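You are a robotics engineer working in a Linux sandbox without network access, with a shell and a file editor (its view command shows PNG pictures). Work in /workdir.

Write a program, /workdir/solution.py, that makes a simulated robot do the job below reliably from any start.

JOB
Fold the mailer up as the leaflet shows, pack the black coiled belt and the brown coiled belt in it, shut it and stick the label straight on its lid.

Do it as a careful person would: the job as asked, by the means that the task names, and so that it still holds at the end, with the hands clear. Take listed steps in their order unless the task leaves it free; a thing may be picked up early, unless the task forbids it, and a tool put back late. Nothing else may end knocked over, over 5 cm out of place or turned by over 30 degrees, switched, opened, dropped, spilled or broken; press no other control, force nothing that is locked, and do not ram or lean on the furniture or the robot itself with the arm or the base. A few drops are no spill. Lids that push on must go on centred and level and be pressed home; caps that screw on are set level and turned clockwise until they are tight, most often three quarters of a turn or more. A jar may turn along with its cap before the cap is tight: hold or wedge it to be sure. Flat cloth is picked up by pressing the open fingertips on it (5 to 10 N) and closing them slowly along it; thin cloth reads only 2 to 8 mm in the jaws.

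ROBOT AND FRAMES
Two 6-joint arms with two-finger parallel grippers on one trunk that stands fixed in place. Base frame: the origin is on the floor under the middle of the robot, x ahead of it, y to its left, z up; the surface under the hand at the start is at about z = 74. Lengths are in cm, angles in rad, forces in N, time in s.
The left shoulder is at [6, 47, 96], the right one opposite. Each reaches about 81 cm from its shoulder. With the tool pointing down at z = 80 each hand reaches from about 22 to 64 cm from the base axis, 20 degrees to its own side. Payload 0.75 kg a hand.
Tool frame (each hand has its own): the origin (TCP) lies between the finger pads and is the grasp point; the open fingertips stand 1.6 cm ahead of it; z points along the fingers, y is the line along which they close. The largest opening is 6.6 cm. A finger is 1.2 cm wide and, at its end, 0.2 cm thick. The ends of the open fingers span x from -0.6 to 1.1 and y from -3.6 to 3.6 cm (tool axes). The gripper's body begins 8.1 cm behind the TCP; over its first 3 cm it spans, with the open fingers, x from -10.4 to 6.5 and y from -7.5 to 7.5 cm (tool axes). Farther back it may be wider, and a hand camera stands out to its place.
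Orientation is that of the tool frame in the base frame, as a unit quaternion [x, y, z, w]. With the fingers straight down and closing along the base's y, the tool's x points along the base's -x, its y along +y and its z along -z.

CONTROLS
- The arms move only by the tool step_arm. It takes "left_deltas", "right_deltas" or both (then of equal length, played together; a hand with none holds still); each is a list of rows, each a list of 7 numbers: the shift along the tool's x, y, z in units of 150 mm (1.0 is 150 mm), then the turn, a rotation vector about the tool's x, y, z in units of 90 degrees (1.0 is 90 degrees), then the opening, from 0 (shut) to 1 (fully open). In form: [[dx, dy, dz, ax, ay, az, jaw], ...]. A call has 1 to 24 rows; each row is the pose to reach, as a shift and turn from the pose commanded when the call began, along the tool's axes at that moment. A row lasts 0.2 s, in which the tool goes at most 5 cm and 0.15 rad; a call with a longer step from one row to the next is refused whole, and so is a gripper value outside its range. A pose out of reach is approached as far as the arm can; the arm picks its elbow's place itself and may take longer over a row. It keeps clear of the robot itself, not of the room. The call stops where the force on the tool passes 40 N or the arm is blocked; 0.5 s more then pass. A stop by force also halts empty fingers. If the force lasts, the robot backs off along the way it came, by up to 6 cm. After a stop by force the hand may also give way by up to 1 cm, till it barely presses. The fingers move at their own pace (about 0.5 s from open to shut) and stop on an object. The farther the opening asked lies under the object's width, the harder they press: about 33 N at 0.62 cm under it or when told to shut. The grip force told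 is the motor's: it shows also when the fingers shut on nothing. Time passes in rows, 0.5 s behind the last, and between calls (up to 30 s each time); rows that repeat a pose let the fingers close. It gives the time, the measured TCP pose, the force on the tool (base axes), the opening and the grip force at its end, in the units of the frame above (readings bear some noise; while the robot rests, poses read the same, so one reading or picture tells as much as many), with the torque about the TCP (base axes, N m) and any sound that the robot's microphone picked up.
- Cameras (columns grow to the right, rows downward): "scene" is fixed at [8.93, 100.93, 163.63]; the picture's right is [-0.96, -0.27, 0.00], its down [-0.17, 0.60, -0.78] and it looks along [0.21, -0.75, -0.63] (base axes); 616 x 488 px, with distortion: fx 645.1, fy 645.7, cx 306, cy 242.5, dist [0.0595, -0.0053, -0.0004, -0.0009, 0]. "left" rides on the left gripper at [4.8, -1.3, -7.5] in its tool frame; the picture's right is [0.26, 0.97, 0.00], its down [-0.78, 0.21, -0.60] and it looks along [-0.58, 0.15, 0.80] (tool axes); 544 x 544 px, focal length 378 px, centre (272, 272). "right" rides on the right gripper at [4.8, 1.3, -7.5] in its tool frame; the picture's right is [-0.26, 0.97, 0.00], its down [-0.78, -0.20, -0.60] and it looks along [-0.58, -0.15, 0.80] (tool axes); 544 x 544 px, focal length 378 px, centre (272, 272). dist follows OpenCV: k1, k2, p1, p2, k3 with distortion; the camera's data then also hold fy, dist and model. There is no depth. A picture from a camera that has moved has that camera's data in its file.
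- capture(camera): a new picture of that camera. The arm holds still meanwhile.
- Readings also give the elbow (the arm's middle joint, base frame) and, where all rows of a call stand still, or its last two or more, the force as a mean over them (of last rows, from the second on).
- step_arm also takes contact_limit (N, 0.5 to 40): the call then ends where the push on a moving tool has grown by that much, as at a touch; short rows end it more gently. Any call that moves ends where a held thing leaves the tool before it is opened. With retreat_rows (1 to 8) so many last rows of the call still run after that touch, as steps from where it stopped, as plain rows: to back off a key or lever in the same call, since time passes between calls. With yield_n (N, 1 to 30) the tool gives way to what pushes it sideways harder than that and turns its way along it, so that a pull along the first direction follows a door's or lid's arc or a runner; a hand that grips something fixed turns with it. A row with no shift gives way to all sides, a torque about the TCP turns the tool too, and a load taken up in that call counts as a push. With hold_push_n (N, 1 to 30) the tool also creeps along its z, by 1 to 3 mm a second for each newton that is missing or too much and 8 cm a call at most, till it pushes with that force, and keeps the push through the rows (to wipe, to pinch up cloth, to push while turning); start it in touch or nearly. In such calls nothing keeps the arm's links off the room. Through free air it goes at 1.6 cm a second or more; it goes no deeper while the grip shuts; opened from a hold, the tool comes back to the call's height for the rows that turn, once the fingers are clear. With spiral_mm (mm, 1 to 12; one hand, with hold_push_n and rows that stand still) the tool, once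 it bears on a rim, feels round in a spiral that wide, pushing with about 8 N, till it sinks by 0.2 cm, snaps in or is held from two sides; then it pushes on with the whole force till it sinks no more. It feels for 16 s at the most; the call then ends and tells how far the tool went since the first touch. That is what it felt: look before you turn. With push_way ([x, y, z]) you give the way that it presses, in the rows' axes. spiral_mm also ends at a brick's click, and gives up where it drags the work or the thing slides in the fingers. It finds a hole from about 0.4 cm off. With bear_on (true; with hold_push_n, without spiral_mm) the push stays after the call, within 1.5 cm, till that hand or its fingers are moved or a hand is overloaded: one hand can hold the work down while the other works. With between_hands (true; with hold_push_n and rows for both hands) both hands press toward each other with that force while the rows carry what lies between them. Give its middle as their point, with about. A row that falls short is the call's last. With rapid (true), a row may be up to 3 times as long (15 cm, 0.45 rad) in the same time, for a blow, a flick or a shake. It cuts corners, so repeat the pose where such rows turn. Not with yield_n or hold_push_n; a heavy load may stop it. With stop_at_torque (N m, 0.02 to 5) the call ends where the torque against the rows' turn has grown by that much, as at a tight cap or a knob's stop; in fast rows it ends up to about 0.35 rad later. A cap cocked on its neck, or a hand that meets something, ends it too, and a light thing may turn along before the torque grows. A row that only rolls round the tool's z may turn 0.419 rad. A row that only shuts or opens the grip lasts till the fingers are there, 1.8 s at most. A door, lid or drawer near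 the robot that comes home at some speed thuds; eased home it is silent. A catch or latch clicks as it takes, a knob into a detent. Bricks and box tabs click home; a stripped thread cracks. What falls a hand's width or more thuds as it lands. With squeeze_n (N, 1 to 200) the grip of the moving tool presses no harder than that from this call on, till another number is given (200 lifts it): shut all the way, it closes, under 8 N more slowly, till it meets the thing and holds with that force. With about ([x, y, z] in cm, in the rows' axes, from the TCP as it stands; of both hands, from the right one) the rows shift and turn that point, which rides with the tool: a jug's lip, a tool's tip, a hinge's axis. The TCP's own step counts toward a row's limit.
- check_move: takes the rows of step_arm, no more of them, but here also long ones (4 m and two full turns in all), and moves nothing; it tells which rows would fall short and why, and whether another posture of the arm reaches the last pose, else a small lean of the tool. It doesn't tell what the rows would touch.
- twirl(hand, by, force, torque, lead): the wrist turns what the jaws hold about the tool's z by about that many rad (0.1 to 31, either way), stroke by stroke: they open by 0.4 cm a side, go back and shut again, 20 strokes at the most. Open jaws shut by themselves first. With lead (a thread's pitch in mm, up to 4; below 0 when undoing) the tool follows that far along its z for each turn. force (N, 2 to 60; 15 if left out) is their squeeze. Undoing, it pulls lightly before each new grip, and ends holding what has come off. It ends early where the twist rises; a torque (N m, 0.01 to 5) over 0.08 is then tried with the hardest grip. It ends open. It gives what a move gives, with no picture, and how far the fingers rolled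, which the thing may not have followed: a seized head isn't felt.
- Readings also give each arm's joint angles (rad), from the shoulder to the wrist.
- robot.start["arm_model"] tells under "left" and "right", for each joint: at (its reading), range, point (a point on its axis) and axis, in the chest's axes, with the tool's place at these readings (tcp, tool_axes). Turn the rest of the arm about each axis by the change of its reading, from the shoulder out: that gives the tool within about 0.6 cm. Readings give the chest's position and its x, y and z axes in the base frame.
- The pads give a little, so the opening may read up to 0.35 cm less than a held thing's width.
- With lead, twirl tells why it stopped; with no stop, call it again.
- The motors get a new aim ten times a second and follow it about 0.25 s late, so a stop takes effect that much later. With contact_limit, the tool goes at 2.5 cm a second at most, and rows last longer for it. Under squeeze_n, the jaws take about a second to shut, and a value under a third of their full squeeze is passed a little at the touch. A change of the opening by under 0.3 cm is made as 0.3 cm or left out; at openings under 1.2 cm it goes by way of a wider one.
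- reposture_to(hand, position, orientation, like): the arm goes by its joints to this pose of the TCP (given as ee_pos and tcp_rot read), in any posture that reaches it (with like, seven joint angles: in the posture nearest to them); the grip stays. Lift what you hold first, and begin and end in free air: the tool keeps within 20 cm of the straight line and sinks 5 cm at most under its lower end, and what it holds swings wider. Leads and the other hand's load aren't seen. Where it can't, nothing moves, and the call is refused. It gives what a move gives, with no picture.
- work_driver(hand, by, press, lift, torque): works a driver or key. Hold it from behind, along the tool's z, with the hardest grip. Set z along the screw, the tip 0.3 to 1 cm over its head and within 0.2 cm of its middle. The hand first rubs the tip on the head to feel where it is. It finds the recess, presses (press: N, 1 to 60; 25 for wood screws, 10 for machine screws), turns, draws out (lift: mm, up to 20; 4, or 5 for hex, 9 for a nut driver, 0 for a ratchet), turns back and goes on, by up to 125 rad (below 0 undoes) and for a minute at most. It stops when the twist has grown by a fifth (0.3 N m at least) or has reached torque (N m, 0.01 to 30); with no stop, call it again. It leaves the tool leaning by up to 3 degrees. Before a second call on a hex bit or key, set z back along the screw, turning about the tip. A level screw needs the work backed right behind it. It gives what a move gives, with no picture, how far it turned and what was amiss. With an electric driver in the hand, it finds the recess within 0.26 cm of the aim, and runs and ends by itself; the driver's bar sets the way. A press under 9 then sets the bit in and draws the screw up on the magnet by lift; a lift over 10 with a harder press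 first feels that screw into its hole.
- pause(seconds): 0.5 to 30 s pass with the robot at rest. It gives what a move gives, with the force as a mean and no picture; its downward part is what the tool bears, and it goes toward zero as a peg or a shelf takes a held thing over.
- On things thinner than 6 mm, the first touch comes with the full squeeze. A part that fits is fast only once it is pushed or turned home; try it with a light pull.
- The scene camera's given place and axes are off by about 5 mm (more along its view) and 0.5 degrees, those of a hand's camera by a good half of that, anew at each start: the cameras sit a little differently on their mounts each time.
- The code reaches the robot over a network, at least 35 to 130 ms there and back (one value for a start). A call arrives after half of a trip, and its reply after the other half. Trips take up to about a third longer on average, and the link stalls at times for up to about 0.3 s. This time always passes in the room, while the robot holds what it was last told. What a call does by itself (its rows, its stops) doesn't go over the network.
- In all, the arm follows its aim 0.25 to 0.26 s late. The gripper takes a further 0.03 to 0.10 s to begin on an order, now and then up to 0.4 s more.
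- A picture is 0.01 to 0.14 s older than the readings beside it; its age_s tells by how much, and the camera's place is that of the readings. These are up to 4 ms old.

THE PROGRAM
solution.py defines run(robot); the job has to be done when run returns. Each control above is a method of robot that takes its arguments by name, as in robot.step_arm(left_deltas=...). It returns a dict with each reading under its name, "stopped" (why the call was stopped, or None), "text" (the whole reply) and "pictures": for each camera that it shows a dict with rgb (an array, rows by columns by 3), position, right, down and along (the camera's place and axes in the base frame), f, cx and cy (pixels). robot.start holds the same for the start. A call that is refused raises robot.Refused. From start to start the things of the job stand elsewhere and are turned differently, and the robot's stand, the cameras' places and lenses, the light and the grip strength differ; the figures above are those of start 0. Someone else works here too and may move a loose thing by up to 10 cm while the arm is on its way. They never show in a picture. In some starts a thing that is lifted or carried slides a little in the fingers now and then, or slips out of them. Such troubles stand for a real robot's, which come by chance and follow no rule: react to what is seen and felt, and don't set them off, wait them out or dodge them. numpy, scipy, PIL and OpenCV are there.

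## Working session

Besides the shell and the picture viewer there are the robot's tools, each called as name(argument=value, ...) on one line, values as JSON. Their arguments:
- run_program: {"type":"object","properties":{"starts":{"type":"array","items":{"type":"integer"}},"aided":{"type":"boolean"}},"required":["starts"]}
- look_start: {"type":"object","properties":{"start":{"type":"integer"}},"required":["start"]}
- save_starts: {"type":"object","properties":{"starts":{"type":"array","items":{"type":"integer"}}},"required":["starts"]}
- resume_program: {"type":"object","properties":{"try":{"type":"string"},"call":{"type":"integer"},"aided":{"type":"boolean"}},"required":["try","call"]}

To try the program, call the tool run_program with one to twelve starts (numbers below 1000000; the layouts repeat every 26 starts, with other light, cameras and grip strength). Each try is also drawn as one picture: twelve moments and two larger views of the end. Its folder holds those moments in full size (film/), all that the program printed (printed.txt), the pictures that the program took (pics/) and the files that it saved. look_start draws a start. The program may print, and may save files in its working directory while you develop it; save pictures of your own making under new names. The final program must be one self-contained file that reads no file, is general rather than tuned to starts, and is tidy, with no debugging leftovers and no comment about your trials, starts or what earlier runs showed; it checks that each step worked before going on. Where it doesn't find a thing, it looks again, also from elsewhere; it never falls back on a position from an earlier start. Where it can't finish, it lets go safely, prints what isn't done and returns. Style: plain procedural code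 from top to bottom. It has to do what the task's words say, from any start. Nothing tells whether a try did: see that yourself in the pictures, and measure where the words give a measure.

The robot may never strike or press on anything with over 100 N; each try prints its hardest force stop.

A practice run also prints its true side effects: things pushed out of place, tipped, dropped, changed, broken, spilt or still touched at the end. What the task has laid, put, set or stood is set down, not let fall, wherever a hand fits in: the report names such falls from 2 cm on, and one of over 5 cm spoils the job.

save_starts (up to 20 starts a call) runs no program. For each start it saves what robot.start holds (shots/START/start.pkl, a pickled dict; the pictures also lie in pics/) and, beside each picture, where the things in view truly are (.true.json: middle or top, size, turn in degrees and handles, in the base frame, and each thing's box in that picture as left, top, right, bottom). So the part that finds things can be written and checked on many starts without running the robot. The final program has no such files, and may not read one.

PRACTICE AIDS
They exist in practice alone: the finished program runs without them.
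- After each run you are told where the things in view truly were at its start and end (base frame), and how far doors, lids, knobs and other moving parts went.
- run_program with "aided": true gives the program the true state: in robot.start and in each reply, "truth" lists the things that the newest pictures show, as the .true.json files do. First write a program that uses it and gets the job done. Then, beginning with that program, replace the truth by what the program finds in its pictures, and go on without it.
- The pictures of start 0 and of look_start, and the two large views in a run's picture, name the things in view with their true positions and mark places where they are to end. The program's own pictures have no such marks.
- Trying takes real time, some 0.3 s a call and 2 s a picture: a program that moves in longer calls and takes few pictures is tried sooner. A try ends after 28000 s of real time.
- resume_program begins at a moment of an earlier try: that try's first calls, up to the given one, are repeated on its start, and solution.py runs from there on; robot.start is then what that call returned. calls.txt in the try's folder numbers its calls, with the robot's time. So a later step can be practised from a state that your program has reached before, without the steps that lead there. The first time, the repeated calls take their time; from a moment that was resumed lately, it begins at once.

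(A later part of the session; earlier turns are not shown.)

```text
truly, at the start (base frame, cm): mailer middle [22.7, -0.1, 74.1], turned -86.0 degrees; coiled belt middle [29.0, 35.3, 74.9], turned -44.0 degrees; mailer inside top [23.1, 0.0, 74.3], turned -86.0 degrees; coiled belt middle [58.8, 30.0, 74.9], turned -67.0 degrees; label middle [45.4, -28.1, 81.5], turned -80.0 degrees; mailer right back ear middle [31.3, -10.3, 74.1], turned to 0.0 degrees (shut 90.0, open 0.0); mailer right lid wing middle [39.4, -8.9, 74.1], turned to 0.0 degrees (shut 90.0, open 0.0); coiled belt middle [38.4, 30.8, 74.9], turned -130.0 degrees; mailer right outer wall middle [23.5, -11.9, 74.1], turned to -0.0 degrees (shut 90.0, open 0.0); mailer back wall middle [30.8, 0.4, 74.1], turned to -0.0 degrees (shut 90.0, open 0.0); mailer right wall top middle [23.7, -15.1, 74.1], turned to -0.0 degrees (shut 90.0, open 0.0); mailer lid middle [38.8, 0.9, 74.1], turned to -0.0 degrees (shut 90.0, open 0.0); mailer right inner wall middle [23.9, -18.3, 74.1], turned to -0.0 degrees (shut 90.0, open 0.0); mailer left back ear middle [30.0, 11.1, 74.1], turned to 0.0 degrees (shut 90.0, open 0.0); mailer left inner wall middle [21.6, 18.2, 74.1], turned to -0.0 degrees (shut 90.0, open 0.0); mailer left lid wing middle [38.2, 10.7, 74.1], turned to 0.0 degrees (shut 90.0, open 0.0)
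truly, at the end (base frame, cm): label middle [41.0, 5.8, 80.0], turned -79.0 degrees; coiled belt middle [38.4, 30.8, 74.9], turned -130.0 degrees; mailer left wall top middle [39.0, 16.5, 80.0], turned to 91.1 degrees (shut 90.0, open 0.0); mailer left outer wall middle [39.0, 16.9, 77.1], turned to 89.5 degrees (shut 90.0, open 0.0); mailer left inner wall middle [39.1, 16.2, 77.2], turned to 88.2 degrees (shut 90.0, open 0.0); mailer left lid wing middle [39.4, 15.5, 77.7], turned to 97.1 degrees (shut 90.0, open 0.0); label feeder middle [49.6, -27.4, 77.7], turned -80.0 degrees; mailer lid middle [40.7, 8.2, 79.8], turned to 91.5 degrees (shut 90.0, open 0.0); mailer front wall middle [35.5, 7.2, 77.1], turned to 89.3 degrees (shut 90.0, open 0.0); mailer tuck flap middle [35.8, 7.2, 77.0], turned to 88.1 degrees (shut 90.0, open 0.0); mailer back wall middle [45.6, 9.1, 77.1], turned to 91.2 degrees (shut 90.0, open 0.0); floor fan vanes middle [32.6, 77.2, 99.0], turned to 0.0 degrees (shut 0.0, open 180.0); mailer right wall top middle [42.2, -0.2, 80.0], turned to 94.7 degrees (shut 90.0, open 0.0)
truly, parts that move: mailer right back ear turns from 90 (shut) to 0 (open) degrees: 0 at the start, -17.9 to 153.6 on the way, 89.5 at the end; mailer right lid wing turns from 90 (shut) to 0 (open) degrees: 0 at the start, -1.4 to 167.2 on the way, 99.3 at the end; mailer right outer wall turns from 90 (shut) to 0 (open) degrees: -0 at the start, -12.3 to 90.4 on the way, 89.6 at the end; mailer back wall turns from 90 (shut) to 0 (open) degrees: -0 at the start, -0 to 102.5 on the way, 91.2 at the end; mailer right wall top turns from 90 (shut) to 0 (open) degrees: -0 at the start, -0.3 to 99.5 on the way, 94.7 at the end; mailer lid turns from 90 (shut) to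 0 (open) degrees: -0 at the start, -10.8 to 91.5 on the way, 91.5 at the end; mailer right inner wall turns from 90 (shut) to 0 (open) degrees: -0 at the start, -0 to 109.6 on the way, 84.5 at the end; mailer left back ear turns from 90 (shut) to 0 (open) degrees: 0 at the start, -67.2 to 146.6 on the way, 89.5 at the end

start 221: the program ran to its end; ended at 1411 s after 533 calls; force stops 0; side effects: none; picture: runs/087_start221/film.png
truly, at the start (base frame, cm): mailer middle [35.5, 10.7, 74.1], turned -108.0 degrees; coiled belt middle [27.7, 33.9, 74.9], turned 91.0 degrees; mailer inside top [35.9, 10.6, 74.3], turned -108.0 degrees; coiled belt middle [63.2, 28.2, 74.9], turned -100.0 degrees; label middle [57.7, -28.1, 81.5], turned -106.0 degrees; mailer left front ear middle [31.2, 23.4, 74.1], turned to -0.0 degrees (shut 90.0, open 0.0); mailer left outer wall middle [39.1, 22.0, 74.1], turned to -0.0 degrees (shut 90.0, open 0.0); mailer left wall top middle [40.1, 25.1, 74.1], turned to -0.0 degrees (shut 90.0, open 0.0); mailer left inner wall middle [41.1, 28.2, 74.1], turned to -0.0 degrees (shut 90.0, open 0.0); mailer front wall middle [27.9, 13.2, 74.1], turned to 0.0 degrees (shut 90.0, open 0.0); mailer left back ear middle [46.4, 18.6, 74.1], turned to 0.0 degrees (shut 90.0, open 0.0); mailer right inner wall middle [30.0, -6.7, 74.1], turned to -0.0 degrees (shut 90.0, open 0.0); mailer right wall top middle [31.0, -3.6, 74.1], turned to -0.0 degrees (shut 90.0, open 0.0); mailer right outer wall middle [32.0, -0.5, 74.1], turned to -0.0 degrees (shut 90.0, open 0.0); mailer back wall middle [43.3, 8.3, 74.1], turned to -0.0 degrees (shut 90.0, open 0.0); mailer right front ear middle [24.7, 2.9, 74.1], turned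 to -0.0 degrees (shut 90.0, open 0.0)
truly, at the end (base frame, cm): label middle [40.3, 3.7, 80.0], turned -74.0 degrees; mailer left wall top middle [37.7, 14.2, 80.0], turned to 93.8 degrees (shut 90.0, open 0.0); coiled belt middle [48.4, 35.8, 74.9], turned -130.0 degrees; mailer left outer wall middle [37.6, 14.5, 77.1], turned to 89.5 degrees (shut 90.0, open 0.0); mailer left inner wall middle [37.8, 13.8, 77.1], turned to 85.5 degrees (shut 90.0, open 0.0); mailer left lid wing middle [38.1, 13.2, 77.7], turned to 96.8 degrees (shut 90.0, open 0.0); mailer lid middle [40.0, 6.0, 79.8], turned to 91.5 degrees (shut 90.0, open 0.0); mailer front wall middle [35.0, 4.6, 77.1], turned to 89.3 degrees (shut 90.0, open 0.0); mailer tuck flap middle [35.3, 4.7, 77.0], turned to 88.1 degrees (shut 90.0, open 0.0); mailer back wall middle [44.9, 7.4, 77.1], turned to 91.2 degrees (shut 90.0, open 0.0); mailer right wall top middle [42.4, -2.2, 80.0], turned to 94.7 degrees (shut 90.0, open 0.0); label feeder middle [61.8, -29.2, 77.7], turned -106.0 degrees; mailer right outer wall middle [42.4, -2.5, 77.1], turned to 89.6 degrees (shut 90.0, open 0.0); mailer right inner wall middle [42.3, -1.8, 77.1], turned to 84.5 degrees (shut 90.0, open 0.0)
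truly, parts that move: mailer left front ear turns from 90 (shut) to 0 (open) degrees: -0 at the start, -20.4 to 138 on the way, 89.4 at the end; mailer left outer wall turns from 90 (shut) to 0 (open) degrees: -0 at the start, -1.4 to 90.6 on the way, 89.5 at the end; mailer left wall top turns from 90 (shut) to 0 (open) degrees: -0 at the start, -0.7 to 94.9 on the way, 93.8 at the end; mailer left inner wall turns from 90 (shut) to 0 (open) degrees: -0 at the start, -0 to 109.3 on the way, 85.5 at the end; mailer front wall turns from 90 (shut) to 0 (open) degrees: 0 at the start, 0 to 143.7 on the way, 89.3 at the end; mailer left back ear turns from 90 (shut) to 0 (open) degrees: 0 at the start, -67.2 to 145.6 on the way, 89.5 at the end; mailer right inner wall turns from 90 (shut) to 0 (open) degrees: -0 at the start, -0 to 109.3 on the way, 84.5 at the end; mailer right wall top turns from 90 (shut) to 0 (open) degrees: -0 at the start, -0.6 to 99.1 on the way, 94.7 at the end

start 222: the program ran to its end; ended at 1638 s after 616 calls; force stops 0; side effects: none; picture: runs/087_start222/film.png
truly, at the start (base frame, cm): mailer middle [32.5, 7.8, 74.1], turned -115.0 degrees; coiled belt middle [52.5, 46.4, 74.9], turned 90.0 degrees; mailer inside top [32.8, 7.6, 74.3], turned -115.0 degrees; coiled belt middle [53.4, 19.2, 74.9], turned 160.0 degrees; label middle [51.5, -16.2, 81.5], turned -68.0 degrees; coiled belt middle [43.4, 40.8, 74.9], turned -130.0 degrees; mailer left inner wall middle [40.1, 24.4, 74.1], turned to -0.0 degrees (shut 90.0, open 0.0); mailer right outer wall middle [27.5, -3.0, 74.1], turned to -0.0 degrees (shut 90.0, open 0.0); mailer right wall top middle [26.2, -6.0, 74.1], turned to -0.0 degrees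 (shut 90.0, open 0.0); mailer right back ear middle [35.2, -5.3, 74.1], turned to 0.0 degrees (shut 90.0, open 0.0); mailer left wall top middle [38.8, 21.5, 74.1], turned to -0.0 degrees (shut 90.0, open 0.0); mailer right inner wall middle [24.8, -8.9, 74.1], turned to -0.0 degrees (shut 90.0, open 0.0); mailer right front ear middle [20.7, 1.3, 74.1], turned to -0.0 degrees (shut 90.0, open 0.0); mailer back wall middle [39.8, 4.4, 74.1], turned to -0.0 degrees (shut 90.0, open 0.0); mailer left outer wall middle [37.4, 18.5, 74.1], turned to -0.0 degrees (shut 90.0, open 0.0); mailer front wall middle [25.1, 11.1, 74.1], turned to 0.0 degrees (shut 90.0, open 0.0)
truly, at the end (base frame, cm): label middle [42.0, 7.7, 80.0], turned -70.0 degrees; mailer left wall top middle [38.8, 18.6, 80.1], turned to 87.5 degrees (shut 90.0, open 0.0); coiled belt middle [43.4, 40.8, 74.9], turned -130.0 degrees; mailer left outer wall middle [38.6, 18.9, 77.1], turned to 89.5 degrees (shut 90.0, open 0.0); mailer left lid wing middle [39.2, 17.6, 77.7], turned to 97.3 degrees (shut 90.0, open 0.0); mailer lid middle [41.6, 10.5, 79.8], turned to 91.5 degrees (shut 90.0, open 0.0); mailer front wall middle [36.7, 8.8, 77.1], turned to 89.3 degrees (shut 90.0, open 0.0); mailer tuck flap middle [37.0, 8.9, 77.0], turned to 88.1 degrees (shut 90.0, open 0.0); mailer back wall middle [46.4, 12.2, 77.1], turned to 91.2 degrees (shut 90.0, open 0.0); label feeder middle [55.4, -14.6, 77.7], turned -68.0 degrees; mailer right wall top middle [44.5, 2.5, 80.0], turned to 94.7 degrees (shut 90.0, open 0.0); mailer right inner wall middle [44.3, 2.9, 77.1], turned to 84.5 degrees (shut 90.0, open 0.0); mailer right outer wall middle [44.6, 2.2, 77.1], turned to 89.6 degrees (shut 90.0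, open 0.0)
truly, parts that move: mailer left inner wall turns from 90 (shut) to 0 (open) degrees: -0 at the start, -0 to 109.9 on the way, 91.8 at the end; mailer right outer wall turns from 90 (shut) to 0 (open) degrees: -0 at the start, -10.9 to 90.4 on the way, 89.6 at the end; mailer right wall top turns from 90 (shut) to 0 (open) degrees: -0 at the start, -0.6 to 99.1 on the way, 94.7 at the end; mailer right back ear turns from 90 (shut) to 0 (open) degrees: 0 at the start, -18.1 to 150.1 on the way, 89.5 at the end; mailer left wall top turns from 90 (shut) to 0 (open) degrees: -0 at the start, -0.4 to 93.9 on the way, 87.5 at the end; mailer right inner wall turns from 90 (shut) to 0 (open) degrees: -0 at the start, -0 to 109.6 on the way, 84.5 at the end; mailer right front ear turns from 90 (shut) to 0 (open) degrees: -0 at the start, -24.6 to 135.3 on the way, 89.4 at the end; mailer back wall turns from 90 (shut) to 0 (open) degrees: -0 at the start, -0 to 101.7 on the way, 91.2 at the end

start 223: the program ran to its end; ended at 2078 s after 774 calls; force stops 0; side effects: none; picture: runs/087_start223/film.png
truly, at the start (base frame, cm): mailer middle [29.9, 9.2, 74.1], turned -71.0 degrees; coiled belt middle [27.8, 47.3, 74.9], turned -160.0 degrees; mailer inside top [30.3, 9.3, 74.3], turned -71.0 degrees; coiled belt middle [56.6, 23.1, 74.9], turned 23.0 degrees; label middle [37.6, -23.8, 81.5], turned -61.0 degrees; mailer right outer wall middle [33.7, -2.0, 74.1], turned to -0.0 degrees (shut 90.0, open 0.0); mailer right wall top middle [34.8, -5.1, 74.1], turned to -0.0 degrees (shut 90.0, open 0.0); mailer right inner wall middle [35.8, -8.1, 74.1], turned to -0.0 degrees (shut 90.0, open 0.0); mailer right back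 ear middle [40.9, 1.6, 74.1], turned to 0.0 degrees (shut 90.0, open 0.0); mailer right front ear middle [25.8, -3.5, 74.1], turned to -0.0 degrees (shut 90.0, open 0.0); mailer back wall middle [37.6, 11.8, 74.1], turned to -0.0 degrees (shut 90.0, open 0.0); mailer right lid wing middle [48.3, 5.1, 74.1], turned to 0.0 degrees (shut 90.0, open 0.0); mailer front wall middle [22.2, 6.6, 74.1], turned to 0.0 degrees (shut 90.0, open 0.0); label feeder middle [41.3, -21.7, 77.7], turned -61.0 degrees; mailer lid middle [45.1, 14.4, 74.1], turned to -0.0 degrees (shut 90.0, open 0.0); coiled belt middle [43.4, 40.8, 74.9], turned -130.0 degrees
truly, at the end (base frame, cm): label middle [37.2, -24.4, 81.5], turned -67.0 degrees; mailer left wall top middle [38.7, 16.0, 80.0], turned to 93.3 degrees (shut 90.0, open 0.0); coiled belt middle [43.4, 40.8, 74.9], turned -130.0 degrees; label feeder middle [41.3, -21.7, 77.7], turned -61.0 degrees; mailer left outer wall middle [38.6, 16.3, 77.1], turned to 89.5 degrees (shut 90.0, open 0.0); mailer left lid wing middle [39.2, 15.0, 77.7], turned to 98.4 degrees (shut 90.0, open 0.0); mailer lid middle [41.6, 8.0, 79.8], turned to 91.5 degrees (shut 90.0, open 0.0); mailer front wall middle [36.6, 6.2, 77.1], turned to 89.2 degrees (shut 90.0, open 0.0); mailer tuck flap middle [36.9, 6.3, 77.0], turned to 88.1 degrees (shut 90.0, open 0.0); mailer back wall middle [46.3, 9.6, 77.1], turned to 91.2 degrees (shut 90.0, open 0.0); mailer right wall top middle [44.3, -0.1, 80.0], turned to 94.8 degrees (shut 90.0, open 0.0)
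truly, parts that move: mailer right outer wall turns from 90 (shut) to 0 (open) degrees: -0 at the start, -8.2 to 90.5 on the way, 89.6 at the end; mailer right wall top turns from 90 (shut) to 0 (open) degrees: -0 at the start, -0.4 to 98.9 on the way, 94.8 at the end; mailer right inner wall turns from 90 (shut) to 0 (open) degrees: -0 at the start, -0.4 to 110.6 on the way, 84.5 at the end; mailer right back ear turns from 90 (shut) to 0 (open) degrees: 0 at the start, -14.6 to 157.3 on the way, 89.5 at the end; mailer right front ear turns from 90 (shut) to 0 (open) degrees: -0 at the start, -27.9 to 141 on the way, 89.4 at the end; mailer back wall turns from 90 (shut) to 0 (open) degrees: -0 at the start, -0 to 102.4 on the way, 91.2 at the end; mailer right lid wing turns from 90 (shut) to 0 (open) degrees: 0 at the start, -1.7 to 167.3 on the way, 99.5 at the end; mailer front wall turns from 90 (shut) to 0 (open) degrees: 0 at the start, 0 to 147 on the way, 89.2 at the end

start 224: the program ran to its end; ended at 1565 s after 608 calls; force stops 0; side effects: none; picture: runs/087_start224/film.png
truly, at the start (base frame, cm): mailer middle [33.0, -4.0, 74.1], turned -86.0 degrees; coiled belt middle [28.6, 34.5, 74.9], turned 44.0 degrees; mailer inside top [33.4, -4.0, 74.3], turned -86.0 degrees; coiled belt middle [37.9, 41.9, 74.9], turned 134.0 degrees; label middle [45.4, -30.7, 81.5], turned -123.0 degrees; mailer front wall middle [25.0, -4.5, 74.1], turned to 0.0 degrees (shut 90.0, open 0.0); mailer left front ear middle [24.4, 6.2, 74.1], turned to -0.0 degrees (shut 90.0, open 0.0); mailer right front ear middle [25.7, -15.2, 74.1], turned to -0.0 degrees (shut 90.0, open 0.0); mailer left outer wall middle [32.3, 7.8, 74.1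], turned to -0.0 degrees (shut 90.0, open 0.0); coiled belt middle [43.4, 30.8, 74.9], turned -130.0 degrees; mailer right outer wall middle [33.8, -15.8, 74.1], turned to -0.0 degrees (shut 90.0, open 0.0); mailer back wall middle [41.1, -3.5, 74.1], turned to -0.0 degrees (shut 90.0, open 0.0); mailer left inner wall middle [31.8, 14.2, 74.1], turned to -0.0 degrees (shut 90.0, open 0.0); mailer left wall top middle [32.0, 11.0, 74.1], turned to -0.0 degrees (shut 90.0, open 0.0); mailer right wall top middle [34.0, -19.1, 74.1], turned to -0.0 degrees (shut 90.0, open 0.0); mailer left back ear middle [40.3, 7.2, 74.1], turned to 0.0 degrees (shut 90.0, open 0.0)
truly, at the end (base frame, cm): label middle [41.7, 4.8, 80.0], turned -80.0 degrees; coiled belt middle [43.4, 30.8, 74.9], turned -130.0 degrees; mailer left wall top middle [40.3, 15.9, 80.0], turned to 92.1 degrees (shut 90.0, open 0.0); label feeder middle [49.0, -33.0, 77.7], turned -123.0 degrees; mailer left outer wall middle [40.3, 16.2, 77.1], turned to 89.5 degrees (shut 90.0, open 0.0); mailer left inner wall middle [40.4, 15.5, 77.2], turned to 87.2 degrees (shut 90.0, open 0.0); mailer left lid wing middle [40.6, 14.8, 77.7], turned to 98.6 degrees (shut 90.0, open 0.0); mailer lid middle [41.7, 7.5, 79.8], turned to 91.5 degrees (shut 90.0, open 0.0); mailer front wall middle [36.5, 6.7, 77.1], turned to 89.2 degrees (shut 90.0, open 0.0); mailer tuck flap middle [36.8, 6.7, 77.0], turned to 88.1 degrees (shut 90.0, open 0.0); mailer back wall middle [46.7, 8.3, 77.1], turned to 91.2 degrees (shut 90.0, open 0.0); floor fan vanes middle [37.6, 77.2, 99.0], turned to 0.0 degrees (shut 0.0, open 180.0); mailer right wall top middle [43.0, -1.0, 80.0], turned to 94.8 degrees (shut 90.0, open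 0.0)
truly, parts that move: mailer front wall turns from 90 (shut) to 0 (open) degrees: 0 at the start, 0 to 146.5 on the way, 89.2 at the end; mailer left front ear turns from 90 (shut) to 0 (open) degrees: -0 at the start, -27.9 to 139.2 on the way, 89.4 at the end; mailer right front ear turns from 90 (shut) to 0 (open) degrees: -0 at the start, -27.9 to 137 on the way, 89.4 at the end; mailer left outer wall turns from 90 (shut) to 0 (open) degrees: -0 at the start, -1.1 to 90.5 on the way, 89.5 at the end; mailer right outer wall turns from 90 (shut) to 0 (open) degrees: -0 at the start, -10.5 to 90.5 on the way, 89.6 at the end; mailer back wall turns from 90 (shut) to 0 (open) degrees: -0 at the start, -0 to 143.5 on the way, 91.2 at the end; mailer left inner wall turns from 90 (shut) to 0 (open) degrees: -0 at the start, -0.2 to 110 on the way, 87.2 at the end; mailer left wall top turns from 90 (shut) to 0 (open) degrees: -0 at the start, -0.1 to 96.3 on the way, 92.1 at the end

start 225: the program ran to its end; ended at 1408 s after 538 calls; force stops 0; side effects: none; picture: runs/087_start225/film.png
truly, at the start (base frame, cm): mailer middle [37.1, 8.1, 74.1], turned -119.0 degrees; coiled belt middle [60.0, 22.9, 74.9], turned 76.0 degrees; mailer inside top [37.4, 7.9, 74.3], turned -119.0 degrees; coiled belt middle [52.8, 40.4, 74.9], turned 120.0 degrees; label middle [32.7, -28.8, 81.5], turned -76.0 degrees; mailer right wall top middle [29.8, -5.2, 74.1], turned to -0.0 degrees (shut 90.0, open 0.0); mailer right inner wall middle [28.3, -8.0, 74.1], turned to -0.0 degrees (shut 90.0, open 0.0); mailer right back ear middle [38.9, -5.2, 74.1], turned to 0.0 degrees (shut 90.0, open 0.0); mailer right outer wall middle [31.4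, -2.3, 74.1], turned to -0.0 degrees (shut 90.0, open 0.0); mailer left front ear middle [35.2, 21.3, 74.1], turned to -0.0 degrees (shut 90.0, open 0.0); mailer left inner wall middle [45.8, 24.1, 74.1], turned to -0.0 degrees (shut 90.0, open 0.0); mailer right lid wing middle [46.4, -8.3, 74.1], turned to 0.0 degrees (shut 90.0, open 0.0); mailer left wall top middle [44.3, 21.3, 74.1], turned to -0.0 degrees (shut 90.0, open 0.0); coiled belt middle [43.4, 40.8, 74.9], turned -130.0 degrees; mailer right front ear middle [24.9, 2.4, 74.1], turned to -0.0 degrees (shut 90.0, open 0.0); mailer left outer wall middle [42.7, 18.4, 74.1], turned to -0.0 degrees (shut 90.0, open 0.0)
truly, at the end (base frame, cm): label middle [42.4, 4.7, 80.0], turned -78.0 degrees; label feeder middle [36.8, -27.7, 77.7], turned -76.0 degrees; coiled belt middle [43.4, 40.8, 74.9], turned -130.0 degrees; mailer left wall top middle [39.9, 15.5, 80.0], turned to 91.7 degrees (shut 90.0, open 0.0); mailer left outer wall middle [39.9, 15.8, 77.1], turned to 89.5 degrees (shut 90.0, open 0.0); mailer left inner wall middle [40.0, 15.1, 77.2], turned to 87.6 degrees (shut 90.0, open 0.0); mailer left lid wing middle [40.3, 14.4, 77.7], turned to 99.5 degrees (shut 90.0, open 0.0); mailer lid middle [41.8, 7.2, 79.8], turned to 91.5 degrees (shut 90.0, open 0.0); mailer front wall middle [36.7, 6.1, 77.1], turned to 89.3 degrees (shut 90.0, open 0.0); mailer tuck flap middle [37.0, 6.1, 77.0], turned to 88.1 degrees (shut 90.0, open 0.0); mailer back wall middle [46.7, 8.3, 77.1], turned to 91.2 degrees (shut 90.0, open 0.0); mailer right wall top middle [43.6, -1.1, 80.0], turned to 94.7 degrees (shut 90.0, open 0.0)
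truly, parts that move: mailer right wall top turns from 90 (shut) to 0 (open) degrees: -0 at the start, -0.3 to 98.9 on the way, 94.7 at the end; mailer right inner wall turns from 90 (shut) to 0 (open) degrees: -0 at the start, -0 to 109.7 on the way, 84.5 at the end; mailer right back ear turns from 90 (shut) to 0 (open) degrees: 0 at the start, -17.6 to 155.2 on the way, 89.5 at the end; mailer right outer wall turns from 90 (shut) to 0 (open) degrees: -0 at the start, -10.6 to 90.5 on the way, 89.6 at the end; mailer left front ear turns from 90 (shut) to 0 (open) degrees: -0 at the start, -15.7 to 139.4 on the way, 89.4 at the end; mailer left inner wall turns from 90 (shut) to 0 (open) degrees: -0 at the start, -0.2 to 109.7 on the way, 87.6 at the end; mailer right lid wing turns from 90 (shut) to 0 (open) degrees: 0 at the start, -2.7 to 165.6 on the way, 98.4 at the end; mailer left wall top turns from 90 (shut) to 0 (open) degrees: -0 at the start, -0.5 to 94 on the way, 91.7 at the end

start 226: the program ran to its end; ended at 1418 s after 541 calls; force stops 1, the hardest at 44 N; side effects: none; picture: runs/087_start226/film.png
truly, at the start (base frame, cm): mailer middle [33.5, 2.5, 74.1], turned -117.0 degrees; coiled belt middle [32.3, 29.9, 74.9], turned 158.0 degrees; mailer inside top [33.9, 2.3, 74.3], turned -117.0 degrees; coiled belt middle [44.1, 48.6, 74.9], turned -51.0 degrees; label middle [54.1, -31.8, 81.5], turned -80.0 degrees; mailer right back ear middle [35.8, -10.7, 74.1], turned to 0.0 degrees (shut 90.0, open 0.0); mailer back wall middle [40.8, -1.2, 74.1], turned to -0.0 degrees (shut 90.0, open 0.0); mailer right outer wall middle [28.2, -8.1, 74.1], turned to -0.0 degrees (shut 90.0, open 0.0); mailer right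 wall top middle [26.8, -11.0, 74.1], turned to -0.0 degrees (shut 90.0, open 0.0); mailer right lid wing middle [43.5, -13.6, 74.1], turned to 0.0 degrees (shut 90.0, open 0.0); mailer lid middle [47.9, -4.7, 74.1], turned to -0.0 degrees (shut 90.0, open 0.0); mailer right inner wall middle [25.3, -13.9, 74.1], turned to -0.0 degrees (shut 90.0, open 0.0); mailer right front ear middle [21.6, -3.6, 74.1], turned to -0.0 degrees (shut 90.0, open 0.0); mailer left inner wall middle [41.8, 18.8, 74.1], turned to -0.0 degrees (shut 90.0, open 0.0); mailer left front ear middle [31.3, 15.6, 74.1], turned to -0.0 degrees (shut 90.0, open 0.0); mailer front wall middle [26.3, 6.1, 74.1], turned to 0.0 degrees (shut 90.0, open 0.0)
truly, at the end (base frame, cm): label middle [42.8, 5.5, 80.0], turned -78.0 degrees; coiled belt middle [43.4, 35.8, 74.9], turned -130.0 degrees; mailer left wall top middle [40.9, 15.9, 80.1], turned to 88.7 degrees (shut 90.0, open 0.0); mailer left outer wall middle [40.8, 16.3, 77.1], turned to 89.5 degrees (shut 90.0, open 0.0); mailer left lid wing middle [41.2, 14.8, 77.7], turned to 98.9 degrees (shut 90.0, open 0.0); mailer lid middle [42.6, 7.6, 79.8], turned to 91.5 degrees (shut 90.0, open 0.0); label feeder middle [58.3, -31.0, 77.7], turned -80.0 degrees; mailer front wall middle [37.4, 6.6, 77.1], turned to 89.3 degrees (shut 90.0, open 0.0); mailer tuck flap middle [37.7, 6.6, 77.0], turned to 88.1 degrees (shut 90.0, open 0.0); mailer back wall middle [47.5, 8.6, 77.1], turned to 91.2 degrees (shut 90.0, open 0.0); mailer right wall top middle [44.2, -0.8, 80.0], turned to 94.7 degrees (shut 90.0, open 0.0)
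truly, parts that move: mailer right back ear turns from 90 (shut) to 0 (open) degrees: 0 at the start, -16.6 to 150.8 on the way, 89.5 at the end; mailer back wall turns from 90 (shut) to 0 (open) degrees: -0 at the start, -0 to 99.4 on the way, 91.2 at the end; mailer right outer wall turns from 90 (shut) to 0 (open) degrees: -0 at the start, -10.7 to 90.4 on the way, 89.6 at the end; mailer right wall top turns from 90 (shut) to 0 (open) degrees: -0 at the start, -0.6 to 99.5 on the way, 94.7 at the end; mailer right lid wing turns from 90 (shut) to 0 (open) degrees: 0 at the start, 0 to 166.2 on the way, 98.8 at the end; mailer lid turns from 90 (shut) to 0 (open) degrees: -0 at the start, -8.2 to 91.5 on the way, 91.5 at the end; mailer right inner wall turns from 90 (shut) to 0 (open) degrees: -0 at the start, -0 to 110.8 on the way, 84.6 at the end; mailer right front ear turns from 90 (shut) to 0 (open) degrees: -0 at the start, -20.5 to 142.7 on the way, 89.4 at the end

start 227: the program ran to its end; ended at 1449 s after 549 calls; force stops 0; side effects: none; picture: runs/087_start227/film.png
truly, at the start (base frame, cm): mailer middle [35.6, 20.2, 74.1], turned -107.0 degrees; coiled belt middle [63.9, 28.4, 74.9], turned -149.0 degrees; mailer inside top [36.0, 20.1, 74.3], turned -107.0 degrees; coiled belt middle [64.5, 38.2, 74.9], turned 26.0 degrees; label middle [49.4, -21.5, 81.5], turned -126.0 degrees; mailer left front ear middle [31.1, 32.8, 74.1], turned to -0.0 degrees (shut 90.0, open 0.0); mailer left outer wall middle [39.0, 31.5, 74.1], turned to -0.0 degrees (shut 90.0, open 0.0); mailer left wall top middle [40.0, 34.6, 74.1], turned to -0.0 degrees (shut 90.0, open 0.0); mailer front wall middle [27.9, 22.6, 74.1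], turned to 0.0 degrees (shut 90.0, open 0.0); mailer right inner wall middle [30.2, 2.7, 74.1], turned to -0.0 degrees (shut 90.0, open 0.0); mailer left inner wall middle [40.9, 37.7, 74.1], turned to -0.0 degrees (shut 90.0, open 0.0); mailer right wall top middle [31.2, 5.8, 74.1], turned to -0.0 degrees (shut 90.0, open 0.0); mailer left back ear middle [46.3, 28.1, 74.1], turned to 0.0 degrees (shut 90.0, open 0.0); mailer right outer wall middle [32.1, 8.9, 74.1], turned to -0.0 degrees (shut 90.0, open 0.0); mailer back wall middle [43.3, 17.8, 74.1], turned to -0.0 degrees (shut 90.0, open 0.0); mailer right front ear middle [24.8, 12.3, 74.1], turned to -0.0 degrees (shut 90.0, open 0.0)
truly, at the end (base frame, cm): label middle [40.5, 9.9, 80.0], turned -70.0 degrees; mailer left wall top middle [36.7, 20.6, 80.1], turned to 89.4 degrees (shut 90.0, open 0.0); mailer left outer wall middle [36.6, 20.9, 77.1], turned to 89.5 degrees (shut 90.0, open 0.0); mailer left lid wing middle [37.2, 19.5, 77.7], turned to 99.7 degrees (shut 90.0, open 0.0); mailer lid middle [39.5, 12.6, 79.8], turned to 91.5 degrees (shut 90.0, open 0.0); coiled belt middle [48.4, 40.8, 74.9], turned -130.0 degrees; mailer front wall middle [34.6, 10.8, 77.1], turned to 89.3 degrees (shut 90.0, open 0.0); mailer tuck flap middle [34.9, 10.9, 77.0], turned to 88.1 degrees (shut 90.0, open 0.0); mailer back wall middle [44.3, 14.2, 77.1], turned to 91.2 degrees (shut 90.0, open 0.0); label feeder middle [52.9, -24.0, 77.7], turned -126.0 degrees; mailer right wall top middle [42.3, 4.5, 80.0], turned to 94.7 degrees (shut 90.0, open 0.0); mailer right inner wall middle [42.2, 4.9, 77.1], turned to 84.5 degrees (shut 90.0, open 0.0)
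truly, parts that move: mailer left front ear turns from 90 (shut) to 0 (open) degrees: -0 at the start, -24 to 137.9 on the way, 89.4 at the end; mailer left outer wall turns from 90 (shut) to 0 (open) degrees: -0 at the start, -1.8 to 91.1 on the way, 89.5 at the end; mailer left wall top turns from 90 (shut) to 0 (open) degrees: -0 at the start, -1 to 95.3 on the way, 89.4 at the end; mailer front wall turns from 90 (shut) to 0 (open) degrees: 0 at the start, 0 to 145 on the way, 89.3 at the end; mailer right inner wall turns from 90 (shut) to 0 (open) degrees: -0 at the start, -0 to 109.9 on the way, 84.5 at the end; mailer left inner wall turns from 90 (shut) to 0 (open) degrees: -0 at the start, -0.1 to 110 on the way, 89.9 at the end; mailer right wall top turns from 90 (shut) to 0 (open) degrees: -0 at the start, -0.4 to 99.5 on the way, 94.7 at the end; mailer left back ear turns from 90 (shut) to 0 (open) degrees: 0 at the start, -67.3 to 151 on the way, 89.5 at the end

start 233: the program ran to its end; ended at 3047 s after 1130 calls; force stops 4, the hardest at 41 N; side effects: pk box on the floor; picture: runs/087_start233/film.png
truly, at the start (base frame, cm): mailer middle [37.7, -1.6, 74.1], turned -147.0 degrees; coiled belt middle [59.2, 15.9, 74.9], turned 114.0 degrees; mailer inside top [37.9, -1.9, 74.3], turned -147.0 degrees; coiled belt middle [63.2, -20.6, 74.9], turned 4.0 degrees; label middle [34.5, -32.3, 81.5], turned -134.0 degrees; mailer right back ear middle [33.0, -14.1, 74.1], turned to 0.0 degrees (shut 90.0, open 0.0); mailer front wall middle [33.3, 5.2, 74.1], turned to 0.0 degrees (shut 90.0, open 0.0); mailer right outer wall middle [27.8, -8.0, 74.1], turned to -0.0 degrees (shut 90.0, open 0.0); mailer right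 wall top middle [25.0, -9.8, 74.1], turned to -0.0 degrees (shut 90.0, open 0.0); mailer right lid wing middle [38.1, -20.4, 74.1], turned to 0.0 degrees (shut 90.0, open 0.0); mailer left front ear middle [42.4, 10.9, 74.1], turned to -0.0 degrees (shut 90.0, open 0.0); mailer right inner wall middle [22.3, -11.5, 74.1], turned to -0.0 degrees (shut 90.0, open 0.0); mailer back wall middle [42.1, -8.4, 74.1], turned to -0.0 degrees (shut 90.0, open 0.0); mailer lid middle [46.4, -15.1, 74.1], turned to -0.0 degrees (shut 90.0, open 0.0); mailer left outer wall middle [47.6, 4.8, 74.1], turned to -0.0 degrees (shut 90.0, open 0.0); label feeder middle [37.6, -35.3, 77.7], turned -134.0 degrees
truly, at the end (base frame, cm): mailer middle [27.2, 41.1, 0.2], turned -142.0 degrees; coiled belt middle [61.1, 25.2, 74.9], turned 114.0 degrees; coiled belt middle [46.5, -48.4, 74.9], turned 1.0 degrees; label middle [34.5, -32.3, 81.5], turned -134.0 degrees; label feeder middle [37.6, -35.3, 77.7], turned -134.0 degrees
truly, parts that move: mailer right back ear turns from 90 (shut) to 0 (open) degrees: 0 at the start, 0 to 0 on the way, 0 at the end; mailer front wall turns from 90 (shut) to 0 (open) degrees: 0 at the start, 0 to 0.8 on the way, 0.8 at the end; mailer right outer wall turns from 90 (shut) to 0 (open) degrees: -0 at the start, -0 to -0 on the way, 0 at the end; mailer right wall top turns from 90 (shut) to 0 (open) degrees: -0 at the start, -0 to 0.4 on the way, 0.4 at the end; mailer right lid wing turns from 90 (shut) to 0 (open) degrees: 0 at the start, 0 to 0 on the way, 0 at the end; mailer left front ear turns from 90 (shut) to 0 (open) degrees: -0 at the start, -0 to -0 on the way, 0 at the end; mailer right inner wall turns from 90 (shut) to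 0 (open) degrees: -0 at the start, -0 to -0 on the way, -0 at the end; mailer back wall turns from 90 (shut) to 0 (open) degrees: -0 at the start, -0.3 to -0 on the way, -0.3 at the end
```

```bash
cd /workdir; for s in 210 223; do echo == $s; grep -nE "Trying|\*\*|tilt|Giving|Backing|Looking|label|lean" runs/087_start$s/out.txt | grep -v click | cut -c1-170 | tail -45; done
```

```text
== 210
131:  ** lay_label/travel t=1490 right hand out of reach, approac : row 2 (row 2: joint 6 at its end (1 is at the shoulder); short by 2.2 
132:Trying to stick the label on: row 2 (row 2: joint 6 at its end (1 is at the shoulder); short by 2.2 cm and 0.087 rad)
133:  ** park/travel t=1495 right hand out of reach, approac : row 2 (row 2: joint 6 at its end (1 is at the shoulder); short by 1.4 
134:  ** park/travel t=1496 right hand out of reach, approac : row 1 (row 1: joint 6 at its end (1 is at the shoulder); short by 0.7 
135:  ** park/travel t=1497 right hand out of reach, approac : row 1 (row 1: joint 6 at its end (1 is at the shoulder); short by 1.2 
136:  ** park/travel t=1498 right hand out of reach, approac : row 1 (row 1: joint 6 at its end (1 is at the shoulder); short by 1.1 
137:Backing off: row 1 (row 1: joint 6 at its end (1 is at the shoulder); short by 1.1 cm and 0.07 rad)
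138:  ** park/travel t=1500 right hand out of reach, approac : row 2 (row 2: joint 6 at its end (1 is at the shoulder); short by 1.1 
139:  ** park/travel t=1501 right hand out of reach, approac : row 1 (row 1: joint 6 at its end (1 is at the shoulder); short by 1.6 
140:Backing off: row 1 (row 1: joint 6 at its end (1 is at the shoulder); short by 1.6 cm and 0.087 rad)
141:  ** park/travel t=1504 right hand out of reach, approac : row 2 (row 2: joint 6 at its end (1 is at the shoulder); short by 0.7 
142:  ** park/travel t=1505 right hand out of reach, approac : row 1 (row 1: joint 6 at its end (1 is at the shoulder); short by 1.2 
143:  ** park/travel t=1506 right hand out of reach, approac : row 1 (row 1: joint 6 at its end (1 is at the shoulder); short by 1.7 
144:Backing off: row 1 (row 1: joint 6 at its end (1 is at the shoulder); short by 1.7 cm and 0.07 rad)
145:label_lid/recover t=1515 #599 |  
146:    label [-23.29 -50.33  21.9 ] 11 54 [92.3, 99.5]
147:  ** lay_label/travel t=1520 right hand out of reach, approac : row 3 (row 3: the arm would meet the robot's body; short by 2.1 cm and
148:Trying to stick the label on: row 3 (row 3: the arm would meet the robot's body; short by 2.1 cm and 0.07 rad)
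149:  ** park/travel t=1526 right hand out of reach, approac : row 2 (row 2: joint 6 at its end (1 is at the shoulder); short by 1.3 
150:  ** park/travel t=1527 right hand out of reach, approac : row 1 (row 1: joint 6 at its end (1 is at the shoulder); short by 3.1 
151:Backing off: row 1 (row 1: joint 6 at its end (1 is at the shoulder); short by 3.1 cm and 0.087 rad)
152:  ** park/travel t=1529 right hand out of reach, approac : row 2 (row 2: joint 6 at its end (1 is at the shoulder); short by 1.4 
153:  ** park/travel t=1530 right hand out of reach, approac : row 1 (row 1: joint 6 at its end (1 is at the shoulder); short by 3.0 
154:Backing off: row 1 (row 1: joint 6 at its end (1 is at the shoulder); short by 3.0 cm and 0.07 rad)
155:  ** park/travel t=1533 right hand out of reach, approac : row 2 (row 2: joint 6 at its end (1 is at the shoulder); short by 1.1 
156:  ** park/travel t=1534 right hand out of reach, approac : row 1 (row 1: joint 6 at its end (1 is at the shoulder); short by 3.4 
157:Backing off: row 1 (row 1: joint 6 at its end (1 is at the shoulder); short by 3.4 cm and 0.052 rad)
158:label_lid/recover t=1543 #616 |  
159:    label [-27.31 -51.63  24.4 ] -2 57 [94.4, 102.3]
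160:  ** lay_label/travel t=1548 right hand out of reach, approac : row 3 (row 3: the arm would meet the robot's body; short by 2.2 cm and
161:Trying to stick the label on: row 3 (row 3: the arm would meet the robot's body; short by 2.2 cm and 0.087 rad)
162:  ** park/travel t=1554 right hand out of reach, approac : row 3 (row 3: joint 6 at its end (1 is at the shoulder); short by 3.6 
163:Backing off: row 3 (row 3: joint 6 at its end (1 is at the shoulder); short by 3.6 cm and 0.07 rad)
164:  ** park/travel t=1556 right hand out of reach, approac : row 2 (row 2: joint 6 at its end (1 is at the shoulder); short by 0.4 
165:  ** park/travel t=1557 right hand out of reach, approac : row 1 (row 1: joint 6 at its end (1 is at the shoulder); short by 2.9 
166:Backing off: row 1 (row 1: joint 6 at its end (1 is at the shoulder); short by 2.9 cm and 0.035 rad)
167:  ** park/travel t=1560 right hand out of reach, approac : row 3 (row 3: joint 6 at its end (1 is at the shoulder); short by 3.0 
168:Backing off: row 3 (row 3: joint 6 at its end (1 is at the shoulder); short by 3.0 cm and 0.017 rad)
169:label_lid/recover t=1569 #631 |  
170:    label [-28.77 -52.9   25.5 ] -7 60 [95.5, 103.5]
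171:Giving up: could not stick the label on.  Not done: sticking the label on.
172:  ** put_back_label/travel t=1577 right hand out of reach, approac : row 17 (row 17: the arm would meet the robot's body; short by 0.8 cm a
173:  ** put_back_label/travel t=1578 right hand out of reach, approac : row 1 (row 1: the arm would meet the robot's body; short by 0.8 cm and
174:  ** put_back_label/travel t=1579 right hand out of reach, approac : row 1 (row 1: the arm would meet the robot's body; short by 0.6 cm and
175:  ** put_back_label/travel t=1580 right hand out of reach, approac : row 1 (row 1: the arm would meet the robot's body; short by 0.5 cm and
== 223
122:lay_label/sight_held_label t=1763 #662 | tuck=62  ERR:tuck=62/88 ERR:lw=88/98
123:    label [-14.95 -28.94   7.5 ] 3 0 [81.4, 81.5]
124:    sight_held_label/fit_label label [ 1.12  1.7   1.41 -2.51] 0.17
125:Trying to stick the label on: the label is not in the fingers
126:label_lid/recover t=1790 #671 moved [-0.   0.5  0.1] | front=89 tuck=86 
127:    label [-15.17 -29.39   7.5 ] 3 0 [81.4, 81.5]
128:label_lid/recover t=1806 #676 |  
129:    label [-14.87 -29.13   7.5 ] 3 0 [81.4, 81.5]
130:label_lid/stick_label t=1825 #682 |  
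131:    label [-15.18 -29.35   7.5 ] 3 0 [81.4, 81.5]
132:    sight_label/fit_label label [ 0.   -0.03  0.    0.  ] 0.88
133:    stick_label/peel_label lean (52, -5)
134:lay_label/sight_held_label t=1853 #693 | front=93 tuck=62  ERR:tuck=62/88 ERR:lw=88/98
135:    label [-14.92 -28.93   7.5 ] 3 0 [81.4, 81.5]
136:    sight_held_label/fit_label label [  1.25   0.07   0.71 -17.19] 0.22
137:Trying to stick the label on: the label is not in the fingers
138:label_lid/recover t=1880 #702 | front=89 tuck=86 
139:    label [-15.16 -29.36   7.5 ] 3 0 [81.4, 81.5]
140:label_lid/recover t=1895 #707 |  
141:    label [-15.05 -29.06   7.5 ] 3 0 [81.4, 81.5]
142:label_lid/stick_label t=1912 #713 |  
143:    label [-15.23 -29.3    7.5 ] 3 0 [81.4, 81.5]
144:    sight_label/fit_label label [ 0.   -0.03  0.   -0.14] 0.88
145:    stick_label/peel_label lean (52, -5)
146:lay_label/sight_held_label t=1940 #724 | front=93 tuck=62  ERR:tuck=62/88 ERR:lw=88/98
147:    label [-14.94 -28.95   7.5 ] 3 0 [81.4, 81.6]
148:    sight_held_label/fit_label label [  1.25   0.05   0.57 -17.91] 0.23
149:Trying to stick the label on: the label is not in the fingers
150:label_lid/recover t=1966 #733 | front=89 tuck=86 
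151:    label [-15.11 -29.38   7.5 ] 3 0 [81.4, 81.6]
152:label_lid/recover t=1982 #738 |  
153:    label [-14.86 -29.12   7.5 ] 3 0 [81.4, 81.6]
154:label_lid/stick_label t=1998 #744 |  
155:    label [-15.16 -29.37   7.5 ] 3 0 [81.4, 81.6]
156:    sight_label/fit_label label [0.   0.03 0.   0.14] 0.89
157:    stick_label/peel_label lean (52, -5)
158:lay_label/sight_held_label t=2025 #755 | front=93 tuck=62  ERR:tuck=62/88 ERR:lw=88/98
159:    label [-14.83 -28.99   7.5 ] 3 0 [81.4, 81.5]
160:    sight_held_label/fit_label label [  0.92   0.47   1.05 -21.13] 0.2
161:Trying to stick the label on: the label is not in the fingers
162:label_lid/recover t=2052 #764 | front=89 tuck=86 
163:    label [-15.16 -29.35   7.5 ] 3 0 [81.4, 81.5]
164:label_lid/recover t=2067 #769 |  
165:    label [-14.92 -29.14   7.5 ] 3 0 [81.4, 81.5]
166:Giving up: could not stick the label on.  Not done: sticking the label on.
```

```bash
cd /workdir; head -60 runs/087_start233/out.txt | cut -c1-190
```

```text
  ** calibrate/calibrate t=34 right hand out of reach, approac : row 17 (row 17: joint 6 at its end (1 is at the shoulder); short by 0.
  ** calibrate/calibrate t=35 right hand out of reach, approac : row 1 (row 1: joint 6 at its end (1 is at the shoulder); short by 1.4 
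  ** anchor anchor/reposture_to
    calibrate/calibrate calibrated 0.52
    parking_place/handy handy 0.29
    parking_place/handy handy 0.07
get_ready t=174 #78 |  
  >> pick_up_back_wall ('right',) [ 40.   -1.1 -12.2] 2.19
    raise_back_wall/drag drag ([-3, 18], np.float64(0.1)) ([-3, 12], np.float64(0.1))
    hold/touch_down touch -0.63 0.6 -0.33
    raise_back_wall/drag lags [ 0.41 -0.14 -0.02] [ 0.34  0.   -0.15] [ -5.03   1.02 -20.93] [  7.99  -5.9  -18.07]
fold_mailer/raise_back_wall t=240 #102 moved [-0.1  0.4 -2.8] |  
  >> pick_up_back_wall ('right',) stay 2.72
  ** pick_up_back_wall/pry t=260 stopped in row 5 (right hand) : the force on the tool passed its limit at 41 N (the readings are from 
Trying to raise the back wall: stopped in row 5 (right hand): the force on the tool passed its limit at 41 N (the readings are from after the stop); the commanded pose is now the measured on
fold_mailer/recover t=280 #120 |  
fold_mailer/recover t=295 #125 |  
  >> pick_up_back_wall ('left',) [38.9 -4.6 17.1] 0.6
    raise_back_wall/drag drag ([-3, 18], np.float64(0.1)) ([0, 18], np.float64(0.1))
    hold/touch_down touch 0.28 0.6 -0.26
    hold/touch_down touch 0.16 0.6 -0.42
  ** drag/carry t=331 heard : thud
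  ** drag/carry t=331 stopped in row 9 (right hand) : the force on the tool passed its limit at 41 N (the readings are from 
Trying to raise the back wall: stopped in row 9 (right hand): the force on the tool passed its limit at 41 N (the readings are from after the stop); the commanded pose is now the measured on
fold_mailer/recover t=355 #151 |   AGREE -0.21 BOXERR [ 11.5 -46.2  68.6] tilt 180
fold_mailer/recover t=372 #156 |   AGREE -0.21 BOXERR [ 11.5 -46.2  68.6] tilt 180
fold_mailer/recover t=384 #160 |   AGREE -0.21 BOXERR [ 11.5 -46.2  68.6] tilt 180
fold_mailer/recover t=400 #164 |   AGREE -0.21 BOXERR [ 11.5 -46.2  68.6] tilt 180
Looking again: the mailer is not seen clearly
fold_mailer/recover t=420 #172 |   AGREE -0.20 BOXERR [ 11.5 -46.2  68.6] tilt 180
fold_mailer/recover t=434 #176 |   AGREE -0.25 BOXERR [ 11.5 -46.2  68.6] tilt 180
fold_mailer/recover t=445 #180 |   AGREE -0.24 BOXERR [ 11.5 -46.2  68.6] tilt 180
fold_mailer/recover t=458 #184 |   AGREE -0.24 BOXERR [ 11.5 -46.2  68.6] tilt 180
Looking again: the mailer is not seen clearly
    hold/touch_down touch 0.21 0.6 -0.4
    pick_up_back_wall/pry pry -2.25 11.25 -0.58
  >> crease_back_wall ('left',) [47.9 -0.6 -3. ] 0.0
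fold_mailer/raise_back_wall t=536 #215 |   AGREE -0.13 BOXERR [ 20.5 -42.2  48.6] tilt 180
fold_mailer/raise_back_wall t=552 #221 |   AGREE -0.25 BOXERR [ 20.5 -42.2  48.6] tilt 180
fold_mailer/raise_back_wall t=569 #227 |   AGREE -0.25 BOXERR [ 20.5 -42.2  48.6] tilt 180
fold_mailer/raise_back_wall t=586 #233 |   AGREE -0.25 BOXERR [ 20.5 -42.2  48.6] tilt 180
Trying to raise the back wall: the mailer is not seen clearly
fold_mailer/recover t=616 #244 |   AGREE -0.21 BOXERR [ 20.5 -42.2  48.6] tilt 180
fold_mailer/recover t=632 #250 |   AGREE -0.28 BOXERR [ 20.5 -42.2  48.6] tilt 180
fold_mailer/recover t=649 #256 |   AGREE -0.28 BOXERR [ 20.5 -42.2  48.6] tilt 180
fold_mailer/recover t=666 #262 |   AGREE -0.28 BOXERR [ 20.5 -42.2  48.6] tilt 180
Looking again: the mailer is not seen clearly
fold_mailer/recover t=685 #270 |   AGREE -0.25 BOXERR [ 20.5 -42.2  48.6] tilt 180
fold_mailer/recover t=695 #274 |   AGREE -0.25 BOXERR [ 20.5 -42.2  48.6] tilt 180
fold_mailer/recover t=705 #278 |   AGREE -0.25 BOXERR [ 20.5 -42.2  48.6] tilt 180
fold_mailer/recover t=715 #282 |   AGREE -0.25 BOXERR [ 20.5 -42.2  48.6] tilt 180
Looking again: the mailer is not seen clearly
  >> pry_front_wall ('left',) [45.9  0.4 -7. ] 0.07
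    stand_front_wall/drag drag ([-3, 18], np.float64(0.1)) ([-3, 18], np.float64(0.1))
    hold/touch_down touch 0.11 0.6 -0.3
    hold/touch_down touch 0.2 0.6 -0.42
    stand_front_wall/drag lags [0.28 0.27 0.03] [-0.38  0.85  0.02] [ -1.71   6.76 -20.74] [ -9.31   8.18 -19.  ]
fold_mailer/stand_front_wall t=781 #311 |   AGREE -0.26 BOXERR [ 18.5 -41.2  44.5] tilt 180
fold_mailer/stand_front_wall t=791 #315 |   AGREE -0.28 BOXERR [ 18.5 -41.2  44.5] tilt 180
fold_mailer/stand_front_wall t=802 #319 |   AGREE -0.28 BOXERR [ 18.5 -41.2  44.5] tilt 180
```

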